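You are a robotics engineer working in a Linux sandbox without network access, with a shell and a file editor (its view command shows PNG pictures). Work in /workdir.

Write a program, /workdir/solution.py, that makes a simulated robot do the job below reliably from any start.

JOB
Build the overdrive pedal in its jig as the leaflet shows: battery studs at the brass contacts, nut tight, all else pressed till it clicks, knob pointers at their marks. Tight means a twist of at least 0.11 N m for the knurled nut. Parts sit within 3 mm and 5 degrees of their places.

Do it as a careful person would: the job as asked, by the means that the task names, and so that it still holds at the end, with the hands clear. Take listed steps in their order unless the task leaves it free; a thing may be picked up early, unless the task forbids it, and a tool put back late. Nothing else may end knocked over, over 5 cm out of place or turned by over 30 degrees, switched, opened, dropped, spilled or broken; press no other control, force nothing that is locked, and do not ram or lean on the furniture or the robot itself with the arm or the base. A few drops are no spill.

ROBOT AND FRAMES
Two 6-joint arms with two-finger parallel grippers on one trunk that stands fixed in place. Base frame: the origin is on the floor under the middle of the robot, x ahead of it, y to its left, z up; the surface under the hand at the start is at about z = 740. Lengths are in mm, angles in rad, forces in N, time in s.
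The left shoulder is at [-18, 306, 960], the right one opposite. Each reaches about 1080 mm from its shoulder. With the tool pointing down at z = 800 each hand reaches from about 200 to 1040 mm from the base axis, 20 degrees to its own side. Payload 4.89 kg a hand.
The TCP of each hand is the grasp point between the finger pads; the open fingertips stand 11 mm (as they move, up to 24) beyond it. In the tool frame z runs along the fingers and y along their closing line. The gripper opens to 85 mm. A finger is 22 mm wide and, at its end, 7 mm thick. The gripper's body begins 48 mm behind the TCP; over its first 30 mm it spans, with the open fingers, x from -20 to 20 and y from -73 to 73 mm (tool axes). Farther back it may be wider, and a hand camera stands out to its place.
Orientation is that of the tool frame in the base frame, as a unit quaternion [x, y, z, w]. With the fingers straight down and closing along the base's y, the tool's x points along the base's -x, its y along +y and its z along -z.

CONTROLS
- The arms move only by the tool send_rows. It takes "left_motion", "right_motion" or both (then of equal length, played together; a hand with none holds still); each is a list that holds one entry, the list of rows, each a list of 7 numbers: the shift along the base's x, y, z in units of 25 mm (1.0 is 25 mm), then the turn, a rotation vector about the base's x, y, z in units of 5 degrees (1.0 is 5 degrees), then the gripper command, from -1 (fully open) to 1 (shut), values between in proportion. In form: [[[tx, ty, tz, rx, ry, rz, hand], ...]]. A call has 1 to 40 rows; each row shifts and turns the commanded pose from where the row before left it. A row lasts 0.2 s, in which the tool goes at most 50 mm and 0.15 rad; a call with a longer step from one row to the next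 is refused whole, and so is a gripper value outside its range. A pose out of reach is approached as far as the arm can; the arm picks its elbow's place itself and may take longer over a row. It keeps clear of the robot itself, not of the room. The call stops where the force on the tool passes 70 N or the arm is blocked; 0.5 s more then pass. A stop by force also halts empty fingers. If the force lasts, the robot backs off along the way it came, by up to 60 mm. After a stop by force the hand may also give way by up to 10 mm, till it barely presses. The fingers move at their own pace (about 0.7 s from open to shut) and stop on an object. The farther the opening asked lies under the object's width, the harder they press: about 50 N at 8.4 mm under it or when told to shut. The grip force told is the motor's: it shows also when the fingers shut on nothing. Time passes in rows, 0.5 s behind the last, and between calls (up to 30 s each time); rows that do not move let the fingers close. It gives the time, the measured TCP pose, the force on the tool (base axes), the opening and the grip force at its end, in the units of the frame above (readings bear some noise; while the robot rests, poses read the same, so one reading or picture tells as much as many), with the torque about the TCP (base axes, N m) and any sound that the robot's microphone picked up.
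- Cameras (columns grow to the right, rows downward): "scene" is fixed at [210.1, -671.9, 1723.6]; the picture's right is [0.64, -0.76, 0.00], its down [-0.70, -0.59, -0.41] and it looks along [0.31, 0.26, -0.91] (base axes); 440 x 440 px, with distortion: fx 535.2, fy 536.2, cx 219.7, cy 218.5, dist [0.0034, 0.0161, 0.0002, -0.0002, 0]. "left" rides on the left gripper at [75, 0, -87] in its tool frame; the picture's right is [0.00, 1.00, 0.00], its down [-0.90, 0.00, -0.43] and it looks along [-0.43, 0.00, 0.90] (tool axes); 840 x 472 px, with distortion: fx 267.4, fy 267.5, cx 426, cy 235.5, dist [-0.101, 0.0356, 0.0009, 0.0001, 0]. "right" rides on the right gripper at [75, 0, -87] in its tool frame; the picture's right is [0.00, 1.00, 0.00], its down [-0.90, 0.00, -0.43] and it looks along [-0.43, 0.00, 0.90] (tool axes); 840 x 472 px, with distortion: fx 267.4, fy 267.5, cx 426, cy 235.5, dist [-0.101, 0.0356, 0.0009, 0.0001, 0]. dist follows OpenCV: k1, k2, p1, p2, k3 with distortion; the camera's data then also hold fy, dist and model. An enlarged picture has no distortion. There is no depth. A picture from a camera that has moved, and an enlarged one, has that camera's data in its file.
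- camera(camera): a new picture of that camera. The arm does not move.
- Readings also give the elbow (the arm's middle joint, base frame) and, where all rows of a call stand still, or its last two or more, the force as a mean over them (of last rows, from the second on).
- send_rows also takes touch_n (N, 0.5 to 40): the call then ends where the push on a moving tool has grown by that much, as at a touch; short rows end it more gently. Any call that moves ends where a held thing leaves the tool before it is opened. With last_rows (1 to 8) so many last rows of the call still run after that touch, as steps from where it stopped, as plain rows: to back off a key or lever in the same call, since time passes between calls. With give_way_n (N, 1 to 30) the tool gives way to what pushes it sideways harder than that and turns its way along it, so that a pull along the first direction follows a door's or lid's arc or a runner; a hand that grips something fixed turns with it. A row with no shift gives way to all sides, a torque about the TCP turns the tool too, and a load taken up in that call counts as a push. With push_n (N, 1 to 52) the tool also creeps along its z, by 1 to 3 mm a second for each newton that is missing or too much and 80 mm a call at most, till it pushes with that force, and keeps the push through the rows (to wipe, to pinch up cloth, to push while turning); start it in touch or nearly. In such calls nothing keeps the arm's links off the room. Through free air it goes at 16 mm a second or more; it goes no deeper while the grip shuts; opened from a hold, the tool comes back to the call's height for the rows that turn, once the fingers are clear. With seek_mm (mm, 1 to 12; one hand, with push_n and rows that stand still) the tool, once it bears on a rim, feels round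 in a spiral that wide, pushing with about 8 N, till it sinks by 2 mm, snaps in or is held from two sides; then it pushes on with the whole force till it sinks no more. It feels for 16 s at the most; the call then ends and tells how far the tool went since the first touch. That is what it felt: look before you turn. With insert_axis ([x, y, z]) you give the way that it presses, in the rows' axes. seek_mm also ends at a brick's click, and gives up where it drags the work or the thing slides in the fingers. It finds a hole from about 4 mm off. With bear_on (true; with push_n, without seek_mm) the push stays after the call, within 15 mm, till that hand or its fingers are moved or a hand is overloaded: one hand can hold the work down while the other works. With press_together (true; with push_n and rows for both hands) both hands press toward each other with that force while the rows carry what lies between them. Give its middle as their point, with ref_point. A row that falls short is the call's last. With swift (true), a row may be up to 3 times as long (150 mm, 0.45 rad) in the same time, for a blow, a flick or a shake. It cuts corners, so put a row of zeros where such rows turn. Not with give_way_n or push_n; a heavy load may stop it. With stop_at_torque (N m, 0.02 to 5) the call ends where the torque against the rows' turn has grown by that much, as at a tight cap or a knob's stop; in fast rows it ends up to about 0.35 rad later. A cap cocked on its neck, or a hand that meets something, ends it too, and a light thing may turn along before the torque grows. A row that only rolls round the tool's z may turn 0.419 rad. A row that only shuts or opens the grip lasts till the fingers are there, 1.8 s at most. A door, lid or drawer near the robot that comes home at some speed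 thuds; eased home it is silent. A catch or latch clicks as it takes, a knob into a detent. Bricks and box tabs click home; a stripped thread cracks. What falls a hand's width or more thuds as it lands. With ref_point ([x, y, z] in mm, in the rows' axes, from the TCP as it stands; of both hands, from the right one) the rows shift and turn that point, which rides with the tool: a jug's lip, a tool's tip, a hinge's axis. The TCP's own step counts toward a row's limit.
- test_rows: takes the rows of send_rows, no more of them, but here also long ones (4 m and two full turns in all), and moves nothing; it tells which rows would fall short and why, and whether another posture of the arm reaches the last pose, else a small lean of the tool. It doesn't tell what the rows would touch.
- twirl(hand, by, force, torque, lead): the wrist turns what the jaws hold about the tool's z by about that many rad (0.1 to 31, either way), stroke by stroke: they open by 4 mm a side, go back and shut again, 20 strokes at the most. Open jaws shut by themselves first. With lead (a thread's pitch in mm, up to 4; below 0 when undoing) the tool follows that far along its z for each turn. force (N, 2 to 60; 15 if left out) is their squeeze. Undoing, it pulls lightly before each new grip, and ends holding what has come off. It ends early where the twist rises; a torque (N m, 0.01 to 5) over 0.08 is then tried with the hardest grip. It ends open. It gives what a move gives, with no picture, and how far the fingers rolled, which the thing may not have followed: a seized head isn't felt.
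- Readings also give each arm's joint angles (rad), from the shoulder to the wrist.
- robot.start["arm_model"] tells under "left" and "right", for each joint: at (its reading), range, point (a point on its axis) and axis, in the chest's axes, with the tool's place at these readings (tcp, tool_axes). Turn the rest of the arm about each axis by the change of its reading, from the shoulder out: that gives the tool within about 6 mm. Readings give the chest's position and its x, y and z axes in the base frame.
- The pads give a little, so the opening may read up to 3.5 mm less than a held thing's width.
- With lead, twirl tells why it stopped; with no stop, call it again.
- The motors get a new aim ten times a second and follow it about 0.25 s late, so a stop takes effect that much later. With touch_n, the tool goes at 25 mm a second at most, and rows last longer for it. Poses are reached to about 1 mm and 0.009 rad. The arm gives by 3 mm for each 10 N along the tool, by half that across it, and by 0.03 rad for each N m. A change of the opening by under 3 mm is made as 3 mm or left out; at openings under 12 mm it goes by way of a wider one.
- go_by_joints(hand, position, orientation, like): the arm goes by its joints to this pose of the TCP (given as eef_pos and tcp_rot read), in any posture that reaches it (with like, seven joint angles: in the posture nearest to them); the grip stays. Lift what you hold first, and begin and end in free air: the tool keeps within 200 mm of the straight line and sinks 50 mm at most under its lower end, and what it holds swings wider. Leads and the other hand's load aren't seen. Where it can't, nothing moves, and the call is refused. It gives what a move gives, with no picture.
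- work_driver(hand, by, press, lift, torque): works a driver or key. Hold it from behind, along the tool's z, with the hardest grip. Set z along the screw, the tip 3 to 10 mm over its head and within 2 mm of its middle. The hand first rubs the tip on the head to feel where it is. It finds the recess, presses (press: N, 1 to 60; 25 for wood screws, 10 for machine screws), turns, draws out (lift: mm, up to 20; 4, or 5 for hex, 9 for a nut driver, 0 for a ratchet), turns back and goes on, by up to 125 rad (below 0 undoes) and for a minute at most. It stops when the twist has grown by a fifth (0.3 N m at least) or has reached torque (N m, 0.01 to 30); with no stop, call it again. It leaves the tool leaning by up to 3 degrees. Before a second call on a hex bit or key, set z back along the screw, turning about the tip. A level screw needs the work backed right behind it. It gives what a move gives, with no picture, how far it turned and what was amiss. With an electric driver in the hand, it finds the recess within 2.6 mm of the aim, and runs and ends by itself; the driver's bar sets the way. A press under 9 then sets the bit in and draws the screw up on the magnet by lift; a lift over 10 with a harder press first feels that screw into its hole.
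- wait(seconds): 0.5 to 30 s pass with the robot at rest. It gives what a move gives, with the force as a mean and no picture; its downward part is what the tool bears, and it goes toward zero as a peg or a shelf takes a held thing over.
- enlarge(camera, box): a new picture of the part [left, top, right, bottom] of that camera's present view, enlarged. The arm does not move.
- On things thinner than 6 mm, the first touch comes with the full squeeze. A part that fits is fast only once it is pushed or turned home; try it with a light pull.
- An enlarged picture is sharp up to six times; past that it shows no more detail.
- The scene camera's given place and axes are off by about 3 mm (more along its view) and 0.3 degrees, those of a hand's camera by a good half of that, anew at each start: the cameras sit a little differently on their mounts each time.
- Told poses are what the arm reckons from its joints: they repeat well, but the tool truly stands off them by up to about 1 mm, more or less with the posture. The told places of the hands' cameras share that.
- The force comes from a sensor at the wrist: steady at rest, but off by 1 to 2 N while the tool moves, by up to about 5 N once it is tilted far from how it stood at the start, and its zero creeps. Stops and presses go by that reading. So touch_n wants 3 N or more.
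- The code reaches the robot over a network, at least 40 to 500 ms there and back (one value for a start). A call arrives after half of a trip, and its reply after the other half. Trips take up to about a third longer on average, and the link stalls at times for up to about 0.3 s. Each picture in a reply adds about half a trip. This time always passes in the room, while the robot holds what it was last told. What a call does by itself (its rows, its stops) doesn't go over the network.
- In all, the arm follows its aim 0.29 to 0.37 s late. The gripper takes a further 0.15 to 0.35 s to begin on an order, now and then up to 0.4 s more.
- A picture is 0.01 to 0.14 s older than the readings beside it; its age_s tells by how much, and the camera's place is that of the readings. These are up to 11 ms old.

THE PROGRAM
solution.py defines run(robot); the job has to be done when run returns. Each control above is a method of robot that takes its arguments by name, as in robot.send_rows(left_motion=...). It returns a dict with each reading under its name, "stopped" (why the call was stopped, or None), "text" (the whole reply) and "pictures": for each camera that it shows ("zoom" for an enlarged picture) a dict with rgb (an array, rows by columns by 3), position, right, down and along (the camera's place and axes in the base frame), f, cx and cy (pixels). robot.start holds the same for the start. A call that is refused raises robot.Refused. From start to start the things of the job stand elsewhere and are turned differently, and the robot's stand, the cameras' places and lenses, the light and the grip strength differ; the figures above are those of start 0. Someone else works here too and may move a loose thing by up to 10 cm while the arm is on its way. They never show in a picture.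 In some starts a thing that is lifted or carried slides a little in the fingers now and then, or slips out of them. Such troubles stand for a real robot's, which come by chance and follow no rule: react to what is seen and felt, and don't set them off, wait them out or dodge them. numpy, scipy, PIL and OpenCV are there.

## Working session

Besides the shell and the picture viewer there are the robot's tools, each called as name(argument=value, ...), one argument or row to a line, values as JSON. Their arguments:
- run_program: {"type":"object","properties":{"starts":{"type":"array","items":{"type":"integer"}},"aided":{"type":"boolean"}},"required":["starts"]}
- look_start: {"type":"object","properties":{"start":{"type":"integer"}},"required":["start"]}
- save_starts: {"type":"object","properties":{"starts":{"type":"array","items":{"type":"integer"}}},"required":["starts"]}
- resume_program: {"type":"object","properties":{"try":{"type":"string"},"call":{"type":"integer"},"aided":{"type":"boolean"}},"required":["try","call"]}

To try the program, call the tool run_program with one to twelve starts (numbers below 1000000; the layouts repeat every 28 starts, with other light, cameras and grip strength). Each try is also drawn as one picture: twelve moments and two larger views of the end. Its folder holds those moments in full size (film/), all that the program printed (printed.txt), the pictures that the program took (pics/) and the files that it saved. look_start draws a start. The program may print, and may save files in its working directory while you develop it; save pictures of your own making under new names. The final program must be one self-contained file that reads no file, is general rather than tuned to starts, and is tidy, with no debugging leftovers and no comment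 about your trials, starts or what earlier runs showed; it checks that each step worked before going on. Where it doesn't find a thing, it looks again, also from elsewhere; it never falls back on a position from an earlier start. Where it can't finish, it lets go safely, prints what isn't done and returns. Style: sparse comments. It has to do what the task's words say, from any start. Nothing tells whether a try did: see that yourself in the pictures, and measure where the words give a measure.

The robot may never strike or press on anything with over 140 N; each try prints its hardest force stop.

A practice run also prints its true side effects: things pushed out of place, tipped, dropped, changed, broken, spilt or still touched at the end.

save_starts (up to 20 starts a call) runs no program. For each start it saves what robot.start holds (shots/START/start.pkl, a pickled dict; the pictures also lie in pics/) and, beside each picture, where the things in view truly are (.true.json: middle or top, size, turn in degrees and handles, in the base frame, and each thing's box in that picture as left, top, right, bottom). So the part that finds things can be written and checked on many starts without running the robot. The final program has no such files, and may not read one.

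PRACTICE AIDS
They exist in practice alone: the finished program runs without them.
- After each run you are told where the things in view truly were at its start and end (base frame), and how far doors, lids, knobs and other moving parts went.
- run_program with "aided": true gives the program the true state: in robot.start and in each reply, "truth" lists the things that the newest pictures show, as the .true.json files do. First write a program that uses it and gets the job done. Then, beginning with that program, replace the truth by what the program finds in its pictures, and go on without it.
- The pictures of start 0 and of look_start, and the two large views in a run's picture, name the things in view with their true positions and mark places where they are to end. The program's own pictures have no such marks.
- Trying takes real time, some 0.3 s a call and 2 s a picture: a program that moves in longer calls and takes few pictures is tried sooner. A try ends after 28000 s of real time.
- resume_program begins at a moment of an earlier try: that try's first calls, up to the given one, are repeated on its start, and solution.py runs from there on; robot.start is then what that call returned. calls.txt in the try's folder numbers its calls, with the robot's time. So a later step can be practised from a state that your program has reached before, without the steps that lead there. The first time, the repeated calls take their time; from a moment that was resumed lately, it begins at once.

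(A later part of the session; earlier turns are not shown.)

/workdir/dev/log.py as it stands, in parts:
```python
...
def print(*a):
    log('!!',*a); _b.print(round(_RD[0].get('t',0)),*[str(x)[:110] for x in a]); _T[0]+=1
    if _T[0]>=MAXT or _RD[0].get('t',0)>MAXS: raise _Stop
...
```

```bash
cd /workdir && for s in 7 23; do echo == $s; grep -v enlarge runs/017_start$s/log.txt | cut -c1-190 | awk '/< locate/&&!a{a=1;n=10} n>0{n--;print;next} /close_look chip/{p=1} p' | grep -v "^      \(board\|cover\|nut\|cap\|red\|blue\|yellow\)" | head -60; done
```

```text
== 7
< locate cpu 18.3 leaflet [757.09, -536.17, 739.59] yaw -82.5 tilt 0.2
      chip [517.8, -401.8, 755.6] yaw 13.9 tilt 0.0 TRUE [517.0, -401.0, 755.0] yaw -166.0 tilt 0
      battery [444.6, -221.6, 759.4] yaw 80.1 tilt 0.0 TRUE [444.0, -220.0, 759.0] yaw 81.0 tilt 0
> close_look chip
   #55 t89.9 r send_rows 25  [544.8, -500.3, 840.0] lean 0 q6 -0.44 F [-0.6, -0.2, -0.5] M 0.00 w 85.1 
   #57 t91.8 r send_rows 5  [544.1, -301.1, 840.0] lean 0 q6 -0.03 F [0.2, -0.6, 0.3] M -0.00 w 85.1 
      support in close_look: 0.33 of 146 at [508.29, -398.19, 758.76] yaw 88.1 tilt 162.6
< close_look cpu 0.6 False [517.8, -401.8, 755.6] yaw 13.9 tilt 0.0 TRUE [517.0, -401.0, 755.0] yaw -166.0 tilt 0
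   #59 t94.5 r send_rows 7  [378.2, -360.2, 1077.0] lean 10 q6 -0.28 F [-0.2, 0.1, -0.1] M 0.00 w 85.1 
   #66 t97.7 r send_rows 8  [377.7, -680.6, 1078.4] lean 10 q6 -1.11 F [-0.1, 0.3, 0.2] M 0.00 w 85.1 
> locate
< locate cpu 11.6 leaflet [757.09, -536.17, 739.59] yaw -82.5 tilt 0.2
      chip [517.5, -402.0, 755.3] yaw 14.4 tilt 0.0 TRUE [517.0, -401.0, 755.0] yaw -166.0 tilt 0
      battery [444.5, -221.8, 759.4] yaw 80.6 tilt 0.0 TRUE [444.0, -220.0, 759.0] yaw 81.0 tilt 0
> close_look chip
   #73 t112.6 r send_rows 8  [544.5, -501.7, 839.9] lean 0 q6 -0.44 F [0.5, -0.6, -0.2] M 0.00 w 85.1 
   #75 t114.5 r send_rows 5  [544.0, -301.7, 839.3] lean 0 q6 -0.03 F [0.6, -0.6, -0.2] M 0.00 w 85.1 
      support in close_look: 0.39 of 140 at [508.18, -397.38, 759.59] yaw -90.0 tilt 167.8
< close_look cpu 0.5 True [509.1, -397.4, 755.2] yaw -90.0 tilt 167.8 TRUE [517.0, -401.0, 755.0] yaw -166.0 tilt 0
> to_seat chip
< to_seat cpu 0.0 None
> to_seat chip
< to_seat cpu 0.0 None
> to_mat chip
< to_mat cpu 1.0 -12.3 right w 20 open 26.5 tool [0.0, -14.21, -14.24] yaw -90.0 tilt 12.0 pick lean 0 -> [354.79, -427.68, 756.39] yaw -150.0 tilt 98.1
> to_mat chip
< to_mat cpu 1.0 -14.7 left w 20 open 26.5 tool [0.0, -10.0, -16.79] yaw -90.0 tilt 0.0 pick lean 12 -> [352.92, -401.54, 758.36] yaw -90.0 tilt 114.4
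> pick chip
   #77 t122.9 r send_rows 25  [519.5, -397.3, 821.1] lean 0 q6 2.90 F [0.5, -0.2, 0.7] M -0.02 w 26.9 
      support in pick: 0.18 of 155 at [509.02, -396.78, 759.59] yaw -90.0 tilt 167.8
!! chip: it is no longer where it was seen
> recover
   #79 t125.0 r send_rows 6 {'touch_n': 12} [519.6, -396.9, 851.6] lean 0 q6 2.90 F [0.3, -0.7, 0.0] M -0.02 w 26.9 
< recover cpu 0.0 
> close_look chip
   #80 t130.8 r send_rows 25  [535.1, -296.8, 839.2] lean 0 q6 -0.03 F [-0.7, -0.9, -0.4] M 0.00 w 85.1 
   #82 t132.8 r send_rows 5  [534.9, -497.6, 839.2] lean 0 q6 -0.44 F [0.0, 0.3, 1.1] M -0.00 w 85.1 
      support in close_look: 0.40 of 156 at [509.32, -399.36, 755.19] yaw -89.7 tilt 15.4
< close_look cpu 0.6 True [508.1, -399.5, 759.5] yaw -89.7 tilt 15.4 TRUE [517.0, -401.0, 755.0] yaw -166.0 tilt 0
> to_seat chip
< to_seat cpu 0.9 right w 20 open 30.5 tool [0.0, 0.0, 28.69] yaw -90.0 tilt 180.0 pick lean 15
> pick chip
   #84 t136.2 r send_rows 3  [502.0, -401.7, 827.9] lean 15 q6 -0.32 F [-0.7, 0.0, -0.1] M 0.03 w 30.4 
      support in pick: 0.09 of 115 at [508.96, -398.89, 755.18] yaw -89.6 tilt 15.4
!! chip: it is no longer where it was seen
== 23
< locate cpu 22.5 leaflet [805.2, -530.79, 739.61] yaw -76.0 tilt 0.1
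      chip [519.9, -253.5, 751.2] yaw 122.3 tilt 143.9 TRUE [378.0, -502.0, 755.0] yaw -111.0 tilt 0
      battery [524.6, -227.4, 760.2] yaw 123.2 tilt 0.0 TRUE [523.0, -228.0, 759.0] yaw 123.0 tilt 0
> close_look chip
   #58 t89.9 r send_rows 5  [492.3, -352.6, 834.8] lean 0 q6 0.36 F [0.0, 0.0, -0.5] M -0.01 w 84.9 
   #60 t91.8 r send_rows 5  [592.4, -180.7, 835.5] lean 0 q6 0.71 F [-0.2, -0.5, -0.6] M -0.02 w 84.9 
      support in close_look: 0.72 of 61 at [519.58, -245.12, 760.71] yaw 123.3 tilt 145.6
< close_look cpu 0.5 True [521.7, -243.7, 757.0] yaw 123.3 tilt 145.6 TRUE [378.0, -502.0, 755.0] yaw -111.0 tilt 0
> to_seat chip
< to_seat cpu 0.0 None
> to_seat chip
< to_seat cpu 0.0 None
> to_mat chip
< to_mat cpu 0.9 -inf None -> None
> to_mat chip
< to_mat cpu 0.8 -inf None -> None
> close_look battery
   #62 t95.7 r send_rows 5  [550.6, -127.6, 859.4] lean 0 q6 0.30 F [0.2, -0.7, -0.2] M -0.02 w 84.9 
   #64 t97.5 r send_rows 5  [550.7, -327.7, 859.7] lean 0 q6 -0.09 F [-0.6, -0.2, -0.2] M -0.02 w 84.9 
      support in close_look: 0.60 of 298 at [523.76, -227.84, 750.92] yaw 123.1 tilt 0.0
< close_look cpu 0.5 True [523.8, -227.8, 759.6] yaw 123.1 tilt 0.0 TRUE [523.0, -228.0, 759.0] yaw 123.0 tilt 0
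> to_mat battery
< to_mat cpu 0.2 10.8 right w 25.7 open 36.2 tool [12.5, 0.0, 28.42] yaw 180.0 tilt 180.0 pick lean 0 -> [436.39, -429.84, 750.88] yaw 123.1 tilt 0.0
> to_mat battery
< to_mat cpu 0.2 10.8 left w 25.7 open 36.2 tool [12.5, 0.0, 28.42] yaw 180.0 tilt 180.0 pick lean 0 -> [436.44, -369.84, 751.03] yaw 93.1 tilt 0.0
> pick battery
   #66 t102.5 r send_rows 17  [516.7, -217.3, 824.1] lean 0 q6 -2.00 F [0.2, -0.6, -0.2] M -0.02 w 36.3 
      support in pick: 0.70 of 115 at [523.5, -228.04, 750.91] yaw 123.1 tilt 0.0
   #68 t105.0 r send_rows 9 {'touch_n': 7} [516.7, -217.5, 779.3] lean 0 q6 -2.00 F [-0.1, -0.2, 0.2] M -0.00 w 36.3 
   #69 t106.3 r send_rows 1  [516.8, -217.5, 779.3] lean 0 q6 -2.00 F [0.1, 0.1, 0.7] M 0.02 w 26.0 
   #70 t107.8 r send_rows 4 {'touch_n': 12} [516.5, -217.5, 798.9] lean 0 q6 -2.00 F [0.2, 0.1, -0.9] M -0.01 w 26.0 
< pick cpu 0.1 [12.41, 0.02, 28.45] yaw -179.9 tilt 179.8
> put_down
   #71 t109.9 r send_rows 7  [429.9, -419.4, 795.7] lean 0 q6 -2.52 F [0.4, -0.2, -0.7] M -0.01 w 26.0 
   #72 t112.7 r send_rows 10 {'touch_n': 4} [429.5, -419.2, 779.0] lean 0 q6 -2.52 F [0.6, -0.3, 0.0] M -0.01 w 26.0 stopped in row 10 (right hand): TOUCH
   #73 t114.0 r send_rows 1  [429.4, -419.3, 779.0] lean 0 q6 -2.52 F [0.4, -0.8, 0.3] M -0.00 w 34.7 
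   #74 t116.5 r send_rows 9 {'touch_n': 12} [429.6, -419.3, 824.4] lean 0 q6 -2.52 F [-0.2, -1.0, -1.0] M -0.02 w 34.7 
< put_down cpu 0.0 [436.4, -429.7, 759.3] yaw 123.2 tilt 0.0
> close_look chip
   #75 t121.4 r send_rows 21  [494.7, -343.6, 840.7] lean 0 q6 0.39 F [-0.3, -0.3, -0.4] M -0.03 w 84.9 
   #77 t123.2 r send_rows 5  [594.5, -170.3, 841.0] lean 0 q6 0.74 F [-0.9, -0.3, 0.0] M -0.02 w 84.9 
      support in close_look: 0.04 of 192 at [518.46, -240.82, 760.89] yaw -109.9 tilt 90.0
< close_look cpu 0.6 False [521.7, -243.7, 757.0] yaw 123.3 tilt 145.6 TRUE [378.0, -502.0, 755.0] yaw -111.0 tilt 0
   #79 t126.0 r send_rows 8  [427.4, -360.7, 1078.5] lean 10 q6 -0.24 F [0.1, 0.0, -0.6] M -0.02 w 84.9 
   #86 t128.9 r send_rows 8  [426.7, -681.4, 1078.2] lean 10 q6 -1.00 F [0.1, 0.2, -0.7] M -0.02 w 84.9 
> locate
< locate cpu 13.9 leaflet [805.2, -530.79, 739.61] yaw -76.0 tilt 0.1
      chip [462.5, -789.2, 755.5] yaw 96.4 tilt 180.0 TRUE [378.0, -502.0, 755.0] yaw -111.0 tilt 0
      battery [436.9, -429.3, 759.4] yaw 123.2 tilt 0.0 TRUE [436.0, -429.0, 759.0] yaw 123.0 tilt 0
> close_look chip
   #93 t145.8 r send_rows 9  [561.8, -761.8, 839.4] lean 0 q6 0.23 F [0.1, -0.6, -0.1] M -0.01 w 84.9 
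   #95 t147.8 r send_rows 5  [388.5, -862.2, 839.6] lean 0 q6 -0.13 F [0.2, 0.3, 0.2] M -0.02 w 84.9 
      support in close_look: 0.27 of 82 at [467.78, -789.59, 758.58] yaw -175.1 tilt 165.5
< close_look cpu 0.7 False [462.5, -789.2, 755.5] yaw 96.4 tilt 180.0 TRUE [378.0, -502.0, 755.0] yaw -111.0 tilt 0
   #97 t152.3 r send_rows 15  [566.6, -290.2, 1078.6] lean 10 q6 -0.01 F [0.0, 0.4, -0.8] M -0.03 w 84.9 
   #104 t155.7 r send_rows 11  [567.2, -752.4, 1077.3] lean 10 q6 -0.85 F [0.1, -0.1, -1.1] M -0.02 w 84.9 
> locate
< locate cpu 11.9 leaflet [805.2, -530.79, 739.61] yaw -76.0 tilt 0.1
      chip [473.1, -782.7, 755.4] yaw -82.5 tilt 180.0 TRUE [378.0, -502.0, 755.0] yaw -111.0 tilt 0
      battery [436.2, -428.8, 759.2] yaw 123.8 tilt 0.0 TRUE [436.0, -429.0, 759.0] yaw 123.0 tilt 0
```

```bash
cd /workdir && cat src/c_match.py src/c_plan.py dev/tools.py mont.py; ls runs/017_start7/pics | head -80 | tr '\n' ' '
```

```text
# ---------------------------------------------------------------- searching for a shape's pose

CLUTTER = 0.22


def edge_maps(view, centre, cell, half):
    """Edge strengths above clutter for eight directions, on a grid of cells about the image of a point."""
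    middle, depth = view.project(centre)
    pitch = cell * view.f / depth
    steps = np.arange(-half, half + 1) * pitch
    uv = middle + np.stack(np.meshgrid(steps, steps), -1)
    level = int(np.clip(np.log2(pitch), 0, 3))
    seen = view.shows((view.eye + view.rays(uv) * depth).reshape(-1, 3)).reshape(uv.shape[:2])
    maps = []
    for a in np.arange(8) * np.pi / 8:
        strength = view.edge_strength(uv, np.array([[np.cos(a), np.sin(a)]]), level).astype(np.float32)
        spread = (strength + cv2.dilate(strength, np.ones((3, 3)))) / 2
        maps.append((spread - 0.5 * cv2.blur(spread, (9, 9)) - 0.7 * CLUTTER) * seen)
    return np.array(maps, np.float32), middle, pitch


def scan(shape, rotations, views, spot, reach, cell):
    """For each rotation the best score and pose of a shape that rests on the bench near a spot."""
    body = shape.points - shape.centre
    depths = np.array([-(body @ R[2]).min() for R in rotations])
    centre = np.array([*spot[:2], TABLE + MAT_THICK / 2 + depths.mean()])
    across = np.arange(-reach, reach + 0.01, cell)
    heights = np.arange(TABLE + depths.min() - cell, TABLE + MAT_THICK + depths.max() + 2 * cell, cell) - centre[2]
    shifts = np.stack(np.meshgrid(across, across, heights), -1).reshape(-1, 3)
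    margin = int(np.linalg.norm(shifts, axis=1).max() / cell * 1.3) + 1
    half = margin + int(np.linalg.norm(body, axis=1).max() / cell * 1.5) + 2
    thin = max(1, int(1.5 * cell / shape.step))
    scores = np.zeros((len(rotations), len(shifts)), np.float32)
    for view in views:
        maps, middle, pitch = edge_maps(view, centre, cell, half)
        du, dv = np.round((view.project(centre + shifts)[0] - middle) / pitch).astype(int).clip(-margin, margin).T
        windows = np.lib.stride_tricks.sliding_window_view(maps, (np.ptp(dv) + 1, np.ptp(du) + 1), (1, 2))
        for score, R in zip(scores, rotations):
            eye = shape.centre + (view.eye - centre) @ R
            points, tangents = (a[::thin] for a in shape.edges(eye))
            seen = ~shape.hides(points, eye)
            world = centre + (points[seen] - shape.centre) @ R.T
            uv = view.project(world)[0]
            along = view.project(world + tangents[seen] @ R.T * 0.1)[0] - uv
            bins = np.round(np.arctan2(along[:, 0], -along[:, 1]) * 8 / np.pi).astype(int) % 8
            u, v = np.round((uv - middle) / pitch).astype(int).clip(margin - half, half - margin).T + half
            lengths = np.minimum(np.linalg.norm(along, axis=1) / (0.1 * pitch / cell), 1).astype(np.float32)
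            score += np.tensordot(lengths, windows[bins, v + dv.min(), u + du.min()], 1)[dv - dv.min(), du - du.min()]
    lowest = centre[2] + shifts[:, 2] - depths[:, None]
    scores[(lowest < TABLE - cell) | (lowest > TABLE + MAT_THICK + 2 * cell)] = -np.inf
    return [(float(score.max()), pose(centre + shifts[score.argmax()] - R @ shape.centre, R))
            for score, R in zip(scores, rotations)]


def evidence(shape, T, views, within, others=()):
    """The length of the edges that are where the shape has them, less a charge for each that is not."""
    mean, count = support(shape, T, views, others, within)
    return (mean - CLUTTER) * count * shape.step


def attitudes(ups, step):
    """Rotations that put one of the given directions of a shape upward, at all headings."""
    return [rot(Z * yaw) @ swing(up, Z) for up in ups for yaw in np.arange(0, 2 * np.pi - 1e-3, step)]


def around(up, *tilts):
    """A direction and rings of directions tilted from it."""
    R = swing(Z, up)
    return [up] + [R @ rot(level(a) * tilt * DEG) @ Z for tilt in tilts for a in np.arange(8) * np.pi / 4]


# ---------------------------------------------------------------- pictures laid flat on the bench

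class Sheet:
    """A level grid of points, on which pictures are laid flat."""

    def __init__(self, frame, xs, ys, cell):
        self.frame, self.corner, self.cell = frame, np.array([xs[0], ys[0]]), cell
        x, y = np.meshgrid(np.arange(*xs, cell), np.arange(*ys, cell))
        self.points = apply(frame, np.stack([x, y, 0 * x], -1))

    def blur(self, image, mm):
        return cv2.GaussianBlur(np.asarray(image, np.float32), (0, 0), mm / self.cell)

    def lay(self, view, image):
        """An image that goes with a view, laid on the grid."""
        pitch = self.cell * view.f / np.linalg.norm(self.frame[:3, 3] - view.eye)
        return sample(cv2.GaussianBlur(np.float32(image), (0, 0), max(0.4 * pitch, 0.5)), view.project(self.points)[0])

    def seen(self, view):
        uv, _ = view.project(self.points)
        seen = np.all((uv > 8) & (uv < np.array(view.rgb.shape[1::-1]) - 9), axis=-1)
        seen[seen] = view.shows(self.points[seen])
        return seen

    def covered(self, points, eye):
        """The cells that a convex thing hides from an eye."""
        points, eye = apply(inv(self.frame), points), apply(inv(self.frame), eye)
        ground = eye + (points - eye) * eye[2] / np.maximum(eye[2] - points[:, 2:], 0.2 * eye[2])
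        hull = cv2.convexHull(np.round((ground[:, :2] - self.corner) / self.cell).astype(np.int32))
        return cv2.fillConvexPoly(np.zeros(self.points.shape[:2], np.uint8), hull, 1) > 0

    def find(self, views, weights, template, radius, yaws):
        """The pose at which a template of signs best fits the contrast in a mix of the colours."""
        contrast = np.zeros(self.points.shape[:2], np.float32)
        for view in views:
            mix, seen = self.lay(view, np.log(view.rgb + 12.0) @ weights), self.seen(view)
            contrast += np.tanh(4 * (mix - self.blur(mix * seen, 40) / (self.blur(seen, 40) + 1e-3))) * seen
        steps = np.arange(-(radius // self.cell), radius // self.cell + 1) * self.cell
        found = []
        for yaw in yaws:
            kernel = template(*np.moveaxis(np.stack(np.meshgrid(steps, steps), -1) @ rot(Z * yaw)[:2, :2], -1, 0))
            score = cv2.filter2D(contrast, -1, np.float32(kernel / np.abs(kernel).sum()), borderType=cv2.BORDER_CONSTANT)
            best = np.unravel_index(score.argmax(), score.shape)
            found.append((score[best], pose(self.points[best], self.frame[:3, :3] @ rot(Z * yaw))))
        return max(found, key=lambda f: f[0])[1]


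def mat_template(x, y):
    mat = np.maximum(np.abs(x) - MAT_X[1], np.abs(y - np.mean(MAT_Y)) - np.ptp(MAT_Y) / 2)
    plate = np.maximum(np.abs(x) - 30, np.abs(y) - 65)
    return np.sign(mat) * (np.abs(mat) < 25) - 2 * np.sign(plate) * (np.abs(plate) < 15)


def leaflet_template(x, y):
    return np.sign(np.maximum(np.abs(x) - LEAFLET[0], -y)) * (np.abs(y) < 16) * (np.abs(x) < LEAFLET[0] + 25)


def find_mat(views):
    """The jig's rough pose, its far end away from the robot."""
    sheet = Sheet(pose(Z * (TABLE + MAT_THICK)), (50, 1400), (-1100, 1100), 5.0)
    T = sheet.find(views, (2, 0, -1), mat_template, 390, np.arange(0, 360, 3) * DEG)
    if T[:2, 1] @ T[:2, 3] < 0:
        T = T @ turn(Z * np.pi, Y * np.mean(MAT_Y))
    return T


def find_leaflet(views, jig):
    sheet = Sheet(shifted(jig, -Z * MAT_THICK), (-480, 480), (MAT_Y[1] + 4, 330), 3.0)
    T = sheet.find(views, (1, 0, -1), leaflet_template, 240, np.arange(-36, 37, 1.5) * DEG) @ pose(Y * LEAFLET[1])
    shape = leaflet_shape()
    T = max((T @ pose(X * x) for x in range(-150, 151, 5)), key=lambda U: support(shape, U, views, within=3.5)[0])
    return fit(shape, T, views, (12, 8, 5, 3), prior=(T, (15, 15, 0.5, 0.002, 0.002, 0.05), np.eye(3)))


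def best_views(views, point):
    """Of the views from each viewpoint, the one that has a point nearest to its middle."""
    chosen = {}
    for view in views:
        uv = view.project(point)[0]
        margin, key = np.minimum(uv, np.array(view.rgb.shape[1::-1]) - uv).min(), tuple(np.round(view.eye))
        if margin > chosen.get(key, (5,))[0]:
            chosen[key] = margin, view
    return [view for _, view in chosen.values()]


def sharp_edges(view, jig):
    """Structure tensor of a picture's sharp edges, with the mat's outline and lettering played down."""
    scale = view.f / np.linalg.norm(view.eye - jig[:3, 3])
    image = cv2.GaussianBlur(np.log(view.rgb + np.float32(20)), (0, 0), 0.9)
    gx, gy = (cv2.Sobel(image, -1, *d) * scale / 8 for d in ((1, 0), (0, 1)))
    tensor = cv2.merge([g.sum(-1) for g in (gx * gx, gx * gy, gy * gy)])
    energy = tensor[..., :1] + tensor[..., 2:]
    outline, lettering = ([np.int32(view.project(apply(jig, s.points))[0])] for s in (mat_outline(), LETTERING))
    share = cv2.fillPoly(np.ones(energy.shape[:2], np.float32), lettering, 0.08)
    share = cv2.polylines(share, outline, True, 0.08, int(6 * scale))
    return tensor * share[..., None] * energy / (energy ** 2 + 0.12 ** 4)


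class Overview:
    """Where on the bench sharp-cornered things of a part's colour lie, with what is known already blanked out."""

    def __init__(self, views, jig):
        self.sheet = sheet = Sheet(shifted(jig, Z * 4), (-480, 480), (-260, 260), 2.5)
        x, y, _ = np.moveaxis(apply(inv(jig), sheet.points), -1, 0)
        off_mat = np.hypot(x - x.clip(*MAT_X), y - y.clip(*MAT_Y))
        self.layers, self.chance = [], 0.4 + 0.6 * np.exp(-(off_mat / 60) ** 2)
        for view in views:
            colours, free = sheet.lay(view, np.log(view.rgb + 12.0)), sheet.seen(view)
            if (free & (off_mat == 0)).sum() < 300:
                continue
            colours -= np.median(colours[free & (off_mat == 0)], axis=0)
            wooden = ((colours[..., 0] - colours[..., 2] > 0.2) & free).sum(1) >= 0.4 * free.sum(1)
            free &= (ndimage.binary_erosion(wooden, iterations=3) & (y[:, 0] > -240))[:, None] | (y > MAT_Y[0] - 20)
            ray = view.eye - sheet.points
            weight = free * (ray[..., 2] / np.linalg.norm(ray, axis=-1)) ** 4
            self.layers.append((view.eye, colours, sheet.lay(view, sharp_edges(view, jig)), weight, free))

    def blank(self, points):
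        for eye, *_, free in self.layers:
            free &= ~ndimage.binary_dilation(self.sheet.covered(points, eye))

    def spots(self, part, count):
        sheet, size = self.sheet, 0.4 * part.radius
        total, weights = 0.0, 1e-3
        for _, colours, tensor, weight, free in self.layers:
            xx, xy, yy = np.moveaxis(sheet.blur(tensor * free[..., None], 1.5 * size), -1, 0)
            corners = np.sqrt(np.maximum((xx + yy) / 2 - np.hypot((xx - yy) / 2, xy), 0))
            like = part.likeness(colours) * free
            about = sheet.blur(like, 4 * size) / (sheet.blur(free, 4 * size) + 1e-3)
            total = total + weight * free * corners * np.maximum(sheet.blur(like, size) - 0.5 * about, 0)
            weights = weights + weight * (0.2 + 0.8 * free)
        score = self.chance * total / weights
        for _ in range(count):
            best = np.unravel_index(score.argmax(), score.shape)
            yield score[best], sheet.points[best]
            score[np.linalg.norm(sheet.points - sheet.points[best], axis=-1) < 1.5 * part.radius] = -1


import sys,json,glob,time
sys.path.insert(0,'/workdir')
from solution import *
def load(f,mount,width=85,seat=None):
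    p=json.load(open(f[:-4]+'.json')); p['rgb']=cv2.imread(f)[...,::-1].copy()
    c=camera_pose(p); tool=c@inv(mount)
    v=View(p,c if seat is None else tool@seat,tool,width); v.name=f.split('/')[-1][:3]; return v
def draw(view,items,zoom=1.0,pad=12,gamma=0.7,size=None):
    im=(255*(view.rgb[...,::-1]/255.)**gamma).astype(np.uint8)
    trs=[]
    for it in items:
        t=Trace(view,it[0],it[1],it[2] if len(it)>2 else ())
        if len(t.points): t.lay(it[1]); trs.append(t)
    if trs:
        uv=np.vstack([t.uv for t in trs]); lo=np.maximum(uv.min(0)-pad,0).astype(int); hi=(uv.max(0)+pad).astype(int)
    else: lo=np.array([0,0]); hi=np.array(im.shape[1::-1])
    im=im[lo[1]:hi[1],lo[0]:hi[0]]
    if size: zoom=size/max(im.shape[:2])
    im=cv2.resize(im,None,fx=zoom,fy=zoom,interpolation=cv2.INTER_CUBIC)
    for k,t in enumerate(trs):
        for u in t.uv:
            q=((u-lo+0.5)*zoom-0.5)*16; cv2.circle(im,(int(q[0]),int(q[1])),14,[(255,0,255),(0,255,0),(0,128,255)][k%3],-1,cv2.LINE_AA,4)
    return im
def sheet(ims,out,cols):
    H=max(i.shape[0] for i in ims);W=max(i.shape[1] for i in ims)
    ims=[cv2.copyMakeBorder(i,0,H-i.shape[0]+2,0,W-i.shape[1]+2,0) for i in ims]
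    while len(ims)%cols: ims.append(np.zeros_like(ims[0]))
    cv2.imwrite(out,np.vstack([np.hstack(ims[i:i+cols]) for i in range(0,len(ims),cols)]))
def show(T): return f'{np.round(T[:3,3],2)} yaw {np.degrees(heading(T[:3,0])):.2f} tilt {np.degrees(angle(T[:3,2],Z)):.2f}'
def refine_dims(make,P,T,views,free,its=6,reach=(1.5,1.2,1,0.8,0.6,0.6)):
    P=dict(P)
    for it in range(its):
        s=make(P); T=fit(s,T,views,[reach[it]],prior=(pose(T[:3,3],swing(T[:3,2],Z)@T[:3,:3]),(20,20,0.001,.001,.001,.4),np.eye(3)))
        H=np.eye(len(free)+3)*0.5; g=np.zeros(len(free)+3)
        for v in views:
            eye=apply(inv(T),v.eye); p0,t0=s.edges(eye)
            tr=Trace(v,s,T)
            if len(tr.points)<4: continue
            idx=[int(np.argmin(np.abs(p0-p).sum(1))) for p in tr.points]
            off,st=tr.search(T,reach[it]); pull=tr.pull()
            J=[]
            for k in free:
                Q=dict(P); Q[k]+=1e-4; p1,_=make(Q).edges(eye)
                J.append((((p1-p0)[idx]/1e-4)@T[:3,:3].T*pull).sum(1))
            J=np.column_stack(J+[pull[:,0],pull[:,1],np.cross(tr.world-T[:3,3],pull)[:,2]]); W=J.T*trust(off,st,reach[it]*1.5); H+=W@J; g+=W@off
        d=np.linalg.solve(H,g)
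        for k,x in zip(free,d): P[k]+=x
        T=shifted(turn(Z*d[-1],T[:3,3])@T,(d[-3],d[-2],0))
    return P,T
import sys,cv2,numpy as np
# mont.py out cols scale [flags: r=rot180 c=centre crop g=gamma] files...
out,cols,sc=sys.argv[1],int(sys.argv[2]),float(sys.argv[3]); fs=sys.argv[4:]
fl=''
if '.' not in fs[0]: fl=fs[0]; fs=fs[1:]
ims=[]
for f in fs:
    im=cv2.imread(f)
    if 'r' in fl: im=cv2.rotate(im,cv2.ROTATE_180)
    if 'c' in fl: w=im.shape[1]; im=im[:,w//2-270:w//2+270]
    if 'g' in fl: im=(255*(im/255.)**0.65).astype(np.uint8)
    im=cv2.resize(im,None,fx=sc,fy=sc,interpolation=cv2.INTER_AREA if sc<1 else cv2.INTER_CUBIC)
    cv2.putText(im,f.split('/')[-1][:-4],(3,14),0,0.5,(0,255,255),1)
    ims.append(im)
H=max(i.shape[0] for i in ims);W=max(i.shape[1] for i in ims)
ims=[cv2.copyMakeBorder(i,0,H-i.shape[0]+2,0,W-i.shape[1]+2,0) for i in ims]
while len(ims)%cols: ims.append(np.zeros_like(ims[0]))
cv2.imwrite(out,np.vstack([np.hstack(ims[i:i+cols]) for i in range(0,len(ims),cols)]))
000_left.json 000_left.png 000_right.json 000_right.png 000_scene.json 000_scene.png 004_zoom.json 004_zoom.png 005_zoom.json 005_zoom.png 006_zoom.json 006_zoom.png 007_zoom.json 007_zoom.png 008_zoom.json 008_zoom.png 009_zoom.json 009_zoom.png 010_right.json 010_right.png 012_zoom.json 012_zoom.png 014_zoom.json 014_zoom.png 015_zoom.json 015_zoom.png 016_zoom.json 016_zoom.png 017_zoom.json 017_zoom.png 018_zoom.json 018_zoom.png 019_right.json 019_right.png 021_zoom.json 021_zoom.png 024_zoom.json 024_zoom.png 026_zoom.json 026_zoom.png 029_zoom.json 029_zoom.png 031_zoom.json 031_zoom.png 034_zoom.json 034_zoom.png 040_zoom.json 040_zoom.png 041_zoom.json 041_zoom.png 053_zoom.json 053_zoom.png 054_zoom.json 054_zoom.png 064_zoom.json 064_zoom.png 065_zoom.json 065_zoom.png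 068_zoom.json 068_zoom.png 070_zoom.json 070_zoom.png 072_zoom.json 072_zoom.png 073_zoom.json 073_zoom.png 074_zoom.json 074_zoom.png 075_zoom.json 075_zoom.png 077_zoom.json 077_zoom.png 078_zoom.json 078_zoom.png 080_zoom.json 080_zoom.png 081_zoom.json 081_zoom.png 082_zoom.json 082_zoom.png 
```

```bash
cd /workdir && grep -v enlarge runs/017_start13/log.txt | cut -c1-200 | grep -v "^      \(cover\|nut\|cap\|red\|blue\|yellow\)"
```

```text
> find_jig
   #1 t4.9 l send_rows 15  [329.3, 742.8, 1149.7] lean 0 q6 0.76 F [0.1, -0.2, -0.1] M 0.01 w 85.3 
   #2 t7.5 r send_rows 8  [592.3, 9.0, 1077.4] lean 10 q6 -0.31 F [0.5, 0.0, 0.7] M 0.00 w 85.3 
   #9 t7.5 r camera  {'camera': 'right'}
      support in find_jig: 0.57 of 1592 at [772.09, -37.98, 749.65] yaw -45.1 tilt 0.2
< find_jig cpu 1.3 [772.09, -37.98, 749.65] yaw -45.1 tilt 0.2
   #10 t13.7 r send_rows 8  [820.3, -214.6, 1077.1] lean 10 q6 -0.72 F [-0.2, 0.1, 0.3] M -0.01 w 85.3 
   #17 t13.7 r camera  {'camera': 'right'}
> calibrate
   #18 t20.1 r send_rows 9  [784.1, -88.1, 842.1] lean 0 q6 -1.57 F [0.2, 0.0, 0.6] M 0.01 w 85.3 
   #20 t23.4 r send_rows 9  [804.3, -5.3, 882.1] lean 0 q6 -0.44 F [0.4, 0.2, -0.2] M 0.00 w 85.3 
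   #22 t26.6 r send_rows 9  [720.4, -25.2, 840.9] lean 0 q6 0.63 F [1.1, 0.3, 0.0] M -0.01 w 85.3 
< calibrate cpu 0.3 [768.37, -39.29, 751.03] yaw -45.0 tilt 0.0 mount [ 3.1  0.8 -1.8]
> locate
< locate cpu 13.7 leaflet [969.38, 143.33, 739.57] yaw -35.6 tilt 0.2
      board [682.4, 58.1, 780.1] yaw -45.2 tilt 0.0 TRUE [683.0, 59.0, 779.0] yaw -45.0 tilt 0
      chip [665.3, -117.4, 755.8] yaw 26.2 tilt 180.0 TRUE [665.0, -117.0, 755.0] yaw 24.0 tilt 0
      battery [558.4, 27.7, 759.1] yaw -13.0 tilt 0.0 TRUE [559.0, 28.0, 759.0] yaw -13.0 tilt 0
> close_look board
   #24 t44.2 r send_rows 9  [773.2, 6.2, 899.9] lean 0 q6 -0.41 F [-0.3, -0.4, -0.9] M -0.01 w 85.3 
   #26 t46.7 r send_rows 5  [632.6, 147.9, 900.7] lean 0 q6 -0.17 F [0.7, -0.3, 0.2] M 0.03 w 85.3 
      support in close_look: 0.56 of 1023 at [672.36, 48.4, 757.47] yaw -45.1 tilt 0.1
< close_look cpu 1.1 True [682.4, 58.4, 780.1] yaw -45.1 tilt 0.1 TRUE [683.0, 59.0, 779.0] yaw -45.0 tilt 0
> to_seat board
< to_seat cpu 0.5 right w 18 open 28.5 tool [0.0, -17.5, 32.76] yaw -90.0 tilt 180.0 pick lean 0
> pick board
   #28 t50.7 r send_rows 3  [659.9, 36.3, 835.4] lean 0 q6 -0.32 F [0.6, 0.5, -0.2] M -0.00 w 28.6 
      support in pick: 0.62 of 360 at [672.67, 48.56, 757.5] yaw -45.1 tilt 0.1
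   #30 t54.2 r send_rows 10 {'touch_n': 7} [660.5, 36.7, 790.2] lean 0 q6 -0.30 F [-0.2, 0.4, 0.5] M 0.02 w 28.6 
   #31 t55.7 r send_rows 1  [660.3, 36.6, 790.2] lean 0 q6 -0.30 F [0.2, 0.2, 0.4] M 0.02 w 18.0 
   #32 t57.4 r send_rows 4 {'touch_n': 12} [659.6, 36.5, 809.9] lean 0 q6 -0.30 F [-0.3, -0.2, -1.0] M -0.01 w 18.0 
< pick cpu 0.1 [-17.05, 0.29, 32.65] yaw -90.4 tilt 179.6
> lower
   #33 t59.0 r send_rows 3  [710.6, -5.2, 847.1] lean 0 q6 -0.38 F [-0.3, 0.0, -0.6] M -0.00 w 18.0 
> sight_held
      support in sight_held: 0.53 of 109 at [722.93, 7.16, 813.94] yaw -45.5 tilt 0.1
      support in sight_held: 0.53 of 110 at [722.76, 6.98, 814.24] yaw -45.6 tilt 0.1
< sight_held cpu 0.1 True [-17.83, 0.33, 32.65] yaw -89.9 tilt 179.6 centre [733.2  17.3 837. ] TRUE [733.0, 17.0, 836.0] yaw -45.0 tilt 0
> sight_plate
< sight_plate cpu 0.0 [768.26, -39.39, 751.01] yaw -45.0 tilt 0.1
   #36 t61.6 r send_rows 3  [756.5, -52.8, 805.4] lean 0 q6 -0.47 F [0.1, 0.4, -0.5] M -0.00 w 18.0 
   #37 t62.8 r send_rows 1  [755.6, -51.6, 805.0] lean 0 q6 -0.47 F [0.0, 0.0, -0.6] M -0.00 w 18.0 
   #38 t64.9 r send_rows 5 {'touch_n': 6} [756.1, -51.8, 796.6] lean 1 q6 -0.47 F [-0.3, 0.5, 1.4] M 0.01 w 18.0 stopped in row 5 (right hand): TOUCH
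< lower cpu 0.2 [-0.03, 0.23, 0.82] yaw 0.0 tilt 0.2
   #39 t66.6 r send_rows 4 {'push_n': 10} [755.6, -52.0, 796.1] lean 0 q6 -0.47 F [0.1, 0.8, 9.8] M -0.00 w 18.0 
   #40 t68.4 r send_rows 4 {'push_n': 2} [755.9, -51.8, 796.6] lean 1 q6 -0.47 F [0.0, 0.4, 1.0] M -0.01 w 18.0 
   #41 t69.9 r send_rows 1  [756.0, -52.1, 795.8] lean 1 q6 -0.47 F [-0.3, 0.3, 0.5] M -0.00 w 26.9 
   #42 t72.6 r send_rows 9 {'touch_n': 12} [755.5, -52.3, 841.1] lean 1 q6 -0.47 F [0.4, 0.4, -0.8] M -0.02 w 26.9 
> sits board
> sight_plate
< sight_plate cpu 0.0 [767.97, -39.75, 750.93] yaw -45.0 tilt 0.0
      support in sits: 0.61 of 319 at [767.98, -39.66, 763.75] yaw -44.9 tilt 0.1
< sits cpu 0.1 True TRUE [778.0, -29.0, 786.0] yaw -45.0 tilt 0
> press board
   #45 t74.8 r send_rows 1  [767.2, -40.4, 836.0] lean 0 q6 -0.46 F [0.2, -0.2, 0.2] M -0.00 w 26.9 
   #46 t78.5 r send_rows 13 {'touch_n': 6} [767.4, -40.4, 789.9] lean 0 q6 -0.47 F [0.4, 0.4, 1.6] M 0.02 w 26.9 stopped in row 13 (right hand): TOUCH
   #47 t80.2 r send_rows 4 {'push_n': 18} [767.9, -40.3, 789.4] lean 0 q6 -0.46 F [-2.3, -0.6, 17.2] M 0.03 w 27.2 
   #48 t82.0 r send_rows 4 {'push_n': 30} [767.8, -40.3, 788.8] lean 1 q6 -0.46 F [-2.9, -0.9, 30.4] M 0.05 w 27.5 
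   #49 t83.7 r send_rows 4 {'push_n': 42} [767.2, -40.0, 788.1] lean 1 q6 -0.46 F [-3.3, -1.1, 40.4] M 0.04 w 27.9 heard: snap
   #50 t85.4 r send_rows 4 {'push_n': 2} [766.7, -40.4, 788.6] lean 0 q6 -0.46 F [0.6, 1.0, 3.7] M -0.00 w 26.9 
   #51 t88.4 r send_rows 10 {'touch_n': 12} [765.9, -41.1, 835.3] lean 0 q6 -0.46 F [0.2, -0.2, -0.3] M -0.01 w 26.9 
< press cpu 0.1 True
> sits board
> sight_plate
< sight_plate cpu 0.0 [768.23, -39.46, 750.86] yaw -45.0 tilt 0.1
      support in sits: 0.62 of 360 at [768.35, -39.44, 762.74] yaw -45.2 tilt 0.2
< sits cpu 0.1 True TRUE [779.0, -29.0, 785.0] yaw -45.0 tilt 0
> close_look chip
   #54 t91.5 r send_rows 3  [756.2, -169.3, 837.8] lean 0 q6 -0.62 F [0.0, 0.0, -0.1] M 0.01 w 85.3 
   #56 t94.0 r send_rows 5  [615.1, -26.6, 837.3] lean 0 q6 -0.36 F [0.3, -0.1, 0.1] M -0.00 w 85.3 
      support in close_look: 0.69 of 332 at [665.11, -117.25, 751.16] yaw 23.7 tilt 0.0
< close_look cpu 0.6 True [665.1, -117.3, 755.7] yaw 23.7 tilt 0.0 TRUE [665.0, -117.0, 755.0] yaw 24.0 tilt 0
> to_seat chip
< to_seat cpu 1.0 right w 20 open 30.5 tool [0.0, -4.4, 27.19] yaw -90.0 tilt 180.0 pick lean 0
> pick chip
   #58 t99.0 r send_rows 10  [667.8, -120.6, 823.4] lean 0 q6 -1.73 F [-0.2, 0.4, -0.1] M 0.01 w 30.3 
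      support in pick: 0.69 of 153 at [664.98, -117.37, 751.17] yaw 23.7 tilt 0.0
   #60 t102.4 r send_rows 10 {'touch_n': 7} [667.2, -121.1, 778.5] lean 0 q6 -1.73 F [0.4, -0.1, 0.6] M 0.02 w 30.3 
   #61 t104.1 r send_rows 1  [667.1, -121.1, 778.5] lean 0 q6 -1.73 F [0.3, 0.1, 0.9] M 0.02 w 20.1 
   #62 t105.9 r send_rows 4 {'touch_n': 12} [666.9, -121.1, 798.5] lean 0 q6 -1.73 F [0.3, 0.8, -0.4] M -0.01 w 20.1 
< pick cpu 0.1 [-4.3, 0.0, 27.33] yaw -90.1 tilt 180.0
> lower
   #63 t110.2 r send_rows 17  [760.7, -48.8, 812.4] lean 2 q6 -0.46 F [-24.8, -24.4, 23.0] M 0.02 w 20.1 
!! chip: a move ended early: None
> recover
   #64 t111.4 r send_rows 1  [760.4, -48.7, 812.7] lean 1 q6 -0.46 F [-8.0, -12.1, 7.1] M 0.01 w 20.1 
   #65 t112.9 r send_rows 3 {'touch_n': 12} [762.1, -45.5, 823.1] lean 0 q6 -0.46 F [-1.0, -1.1, -0.3] M 0.00 w 20.1 
> put_down
   #66 t117.4 r send_rows 17  [671.7, -98.2, 794.2] lean 0 q6 -1.70 F [-0.3, 0.2, 0.4] M 0.02 w 20.1 
   #67 t120.3 r send_rows 10 {'touch_n': 4} [672.3, -99.2, 776.2] lean 0 q6 -1.70 F [0.2, 0.0, 0.3] M 0.01 w 20.1 
   #68 t121.8 r send_rows 1  [672.3, -99.2, 776.2] lean 0 q6 -1.70 F [0.3, 0.0, 0.5] M 0.01 w 28.6 
   #69 t124.6 r send_rows 9 {'touch_n': 12} [672.0, -99.8, 821.4] lean 0 q6 -1.70 F [0.5, 0.1, -0.4] M -0.02 w 28.6 
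< put_down cpu 0.1 [670.5, -95.2, 753.4] yaw 23.6 tilt 0.0
< recover cpu 0.2 
> close_look chip
   #70 t127.5 r send_rows 10  [761.9, -146.8, 835.3] lean 0 q6 -0.59 F [-0.1, 0.1, 0.2] M 0.02 w 84.7 
   #72 t130.0 r send_rows 5  [620.4, -4.8, 834.9] lean 0 q6 -0.34 F [-0.3, 0.0, 0.5] M -0.00 w 84.7 
      support in close_look: 0.70 of 332 at [675.88, -108.91, 750.92] yaw -155.9 tilt 0.0
< close_look cpu 0.8 True [675.9, -108.9, 755.4] yaw -155.9 tilt 0.0 TRUE [676.0, -108.0, 755.0] yaw 24.0 tilt 0
> to_seat chip
< to_seat cpu 1.0 right w 20 open 30.5 tool [0.0, 2.2, 27.19] yaw -90.0 tilt 180.0 pick lean 0
> pick chip
   #74 t136.1 r send_rows 15  [677.3, -111.2, 822.9] lean 0 q6 1.42 F [-0.2, 0.6, 0.6] M 0.00 w 29.9 
      support in pick: 0.70 of 153 at [676.13, -109.03, 750.92] yaw -155.9 tilt 0.0
   #76 t139.3 r send_rows 9 {'touch_n': 7} [677.1, -111.5, 778.2] lean 0 q6 1.42 F [0.0, -0.1, 0.0] M 0.02 w 29.9 
   #77 t141.1 r send_rows 1  [677.1, -111.5, 778.1] lean 0 q6 1.42 F [0.1, 0.1, 0.3] M 0.02 w 20.1 
   #78 t142.8 r send_rows 4 {'touch_n': 12} [677.3, -111.4, 798.2] lean 0 q6 1.42 F [0.2, 0.0, -0.1] M -0.02 w 20.1 
< pick cpu 0.1 [2.53, 0.01, 27.29] yaw -90.2 tilt 179.7
> lower
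   #79 t147.2 r send_rows 17  [765.2, -43.9, 806.6] lean 1 q6 2.67 F [-14.1, -14.3, 11.9] M 0.01 w 20.1 
> sight_held
      support in sight_held: 0.20 of 121 at [767.25, -41.8, 779.18] yaw 135.4 tilt 1.0
      support in sight_held: 0.43 of 68 at [768.97, -40.01, 778.15] yaw 135.1 tilt 13.1
< sight_held cpu 0.1 False [6.29, -0.01, 28.28] yaw -89.8 tilt 167.6 centre [770.2 -38.9 782.6] TRUE [760.0, -48.0, 790.0] yaw -45.0 tilt 6
!! chip: it has slipped in the fingers
```

```bash
cd /workdir; ls runs/017_start7/pics/*.png | xargs -n1 basename | tr '\n' ' '; grep -n "enlarge" runs/017_start7/log.txt | sed -n 20,28p; python3 mont.py tmp/m.png 3 0.6 g runs/017_start7/pics/0{68,70}_zoom.png runs/017_start23/pics/0{14,15,16,17}_zoom.png; python3 -c "
import cv2;print(cv2.imread('tmp/m.png').shape)"
```

```text
000_left.png 000_right.png 000_scene.png 004_zoom.png 005_zoom.png 006_zoom.png 007_zoom.png 008_zoom.png 009_zoom.png 010_right.png 012_zoom.png 014_zoom.png 015_zoom.png 016_zoom.png 017_zoom.png 018_zoom.png 019_right.png 021_zoom.png 024_zoom.png 026_zoom.png 029_zoom.png 031_zoom.png 034_zoom.png 040_zoom.png 041_zoom.png 053_zoom.png 054_zoom.png 064_zoom.png 065_zoom.png 068_zoom.png 070_zoom.png 072_zoom.png 073_zoom.png 074_zoom.png 075_zoom.png 077_zoom.png 078_zoom.png 080_zoom.png 081_zoom.png 082_zoom.png 083_zoom.png 084_zoom.png 085_zoom.png 088_zoom.png 090_zoom.png 093_zoom.png 097_zoom.png 099_zoom.png 101_zoom.png 102_right.png 65:   #35 t57.7 r enlarge  {'camera': 'right', 'box': [214, 87, 448, 321]}
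78:   #44 t70.0 r enlarge  {'camera': 'right', 'box': [311, 90, 542, 321]}
80:   #45 t70.0 r enlarge  {'camera': 'right', 'box': [320, 88, 533, 302]}
94:   #53 t83.8 r enlarge  {'camera': 'right', 'box': [313, 119, 539, 345]}
96:   #54 t83.8 r enlarge  {'camera': 'right', 'box': [322, 123, 530, 330]}
101:   #56 t89.9 r enlarge  {'camera': 'right', 'box': [533, 155, 606, 228]}
103:   #58 t91.8 r enlarge  {'camera': 'right', 'box': [241, 156, 315, 230]}
107:   #60 t94.5 r enlarge  {'camera': 'right', 'box': [412, 2, 634, 224]}
108:   #61 t94.5 r enlarge  {'camera': 'right', 'box': [425, 163, 574, 312]}
(574, 1518, 3)
```

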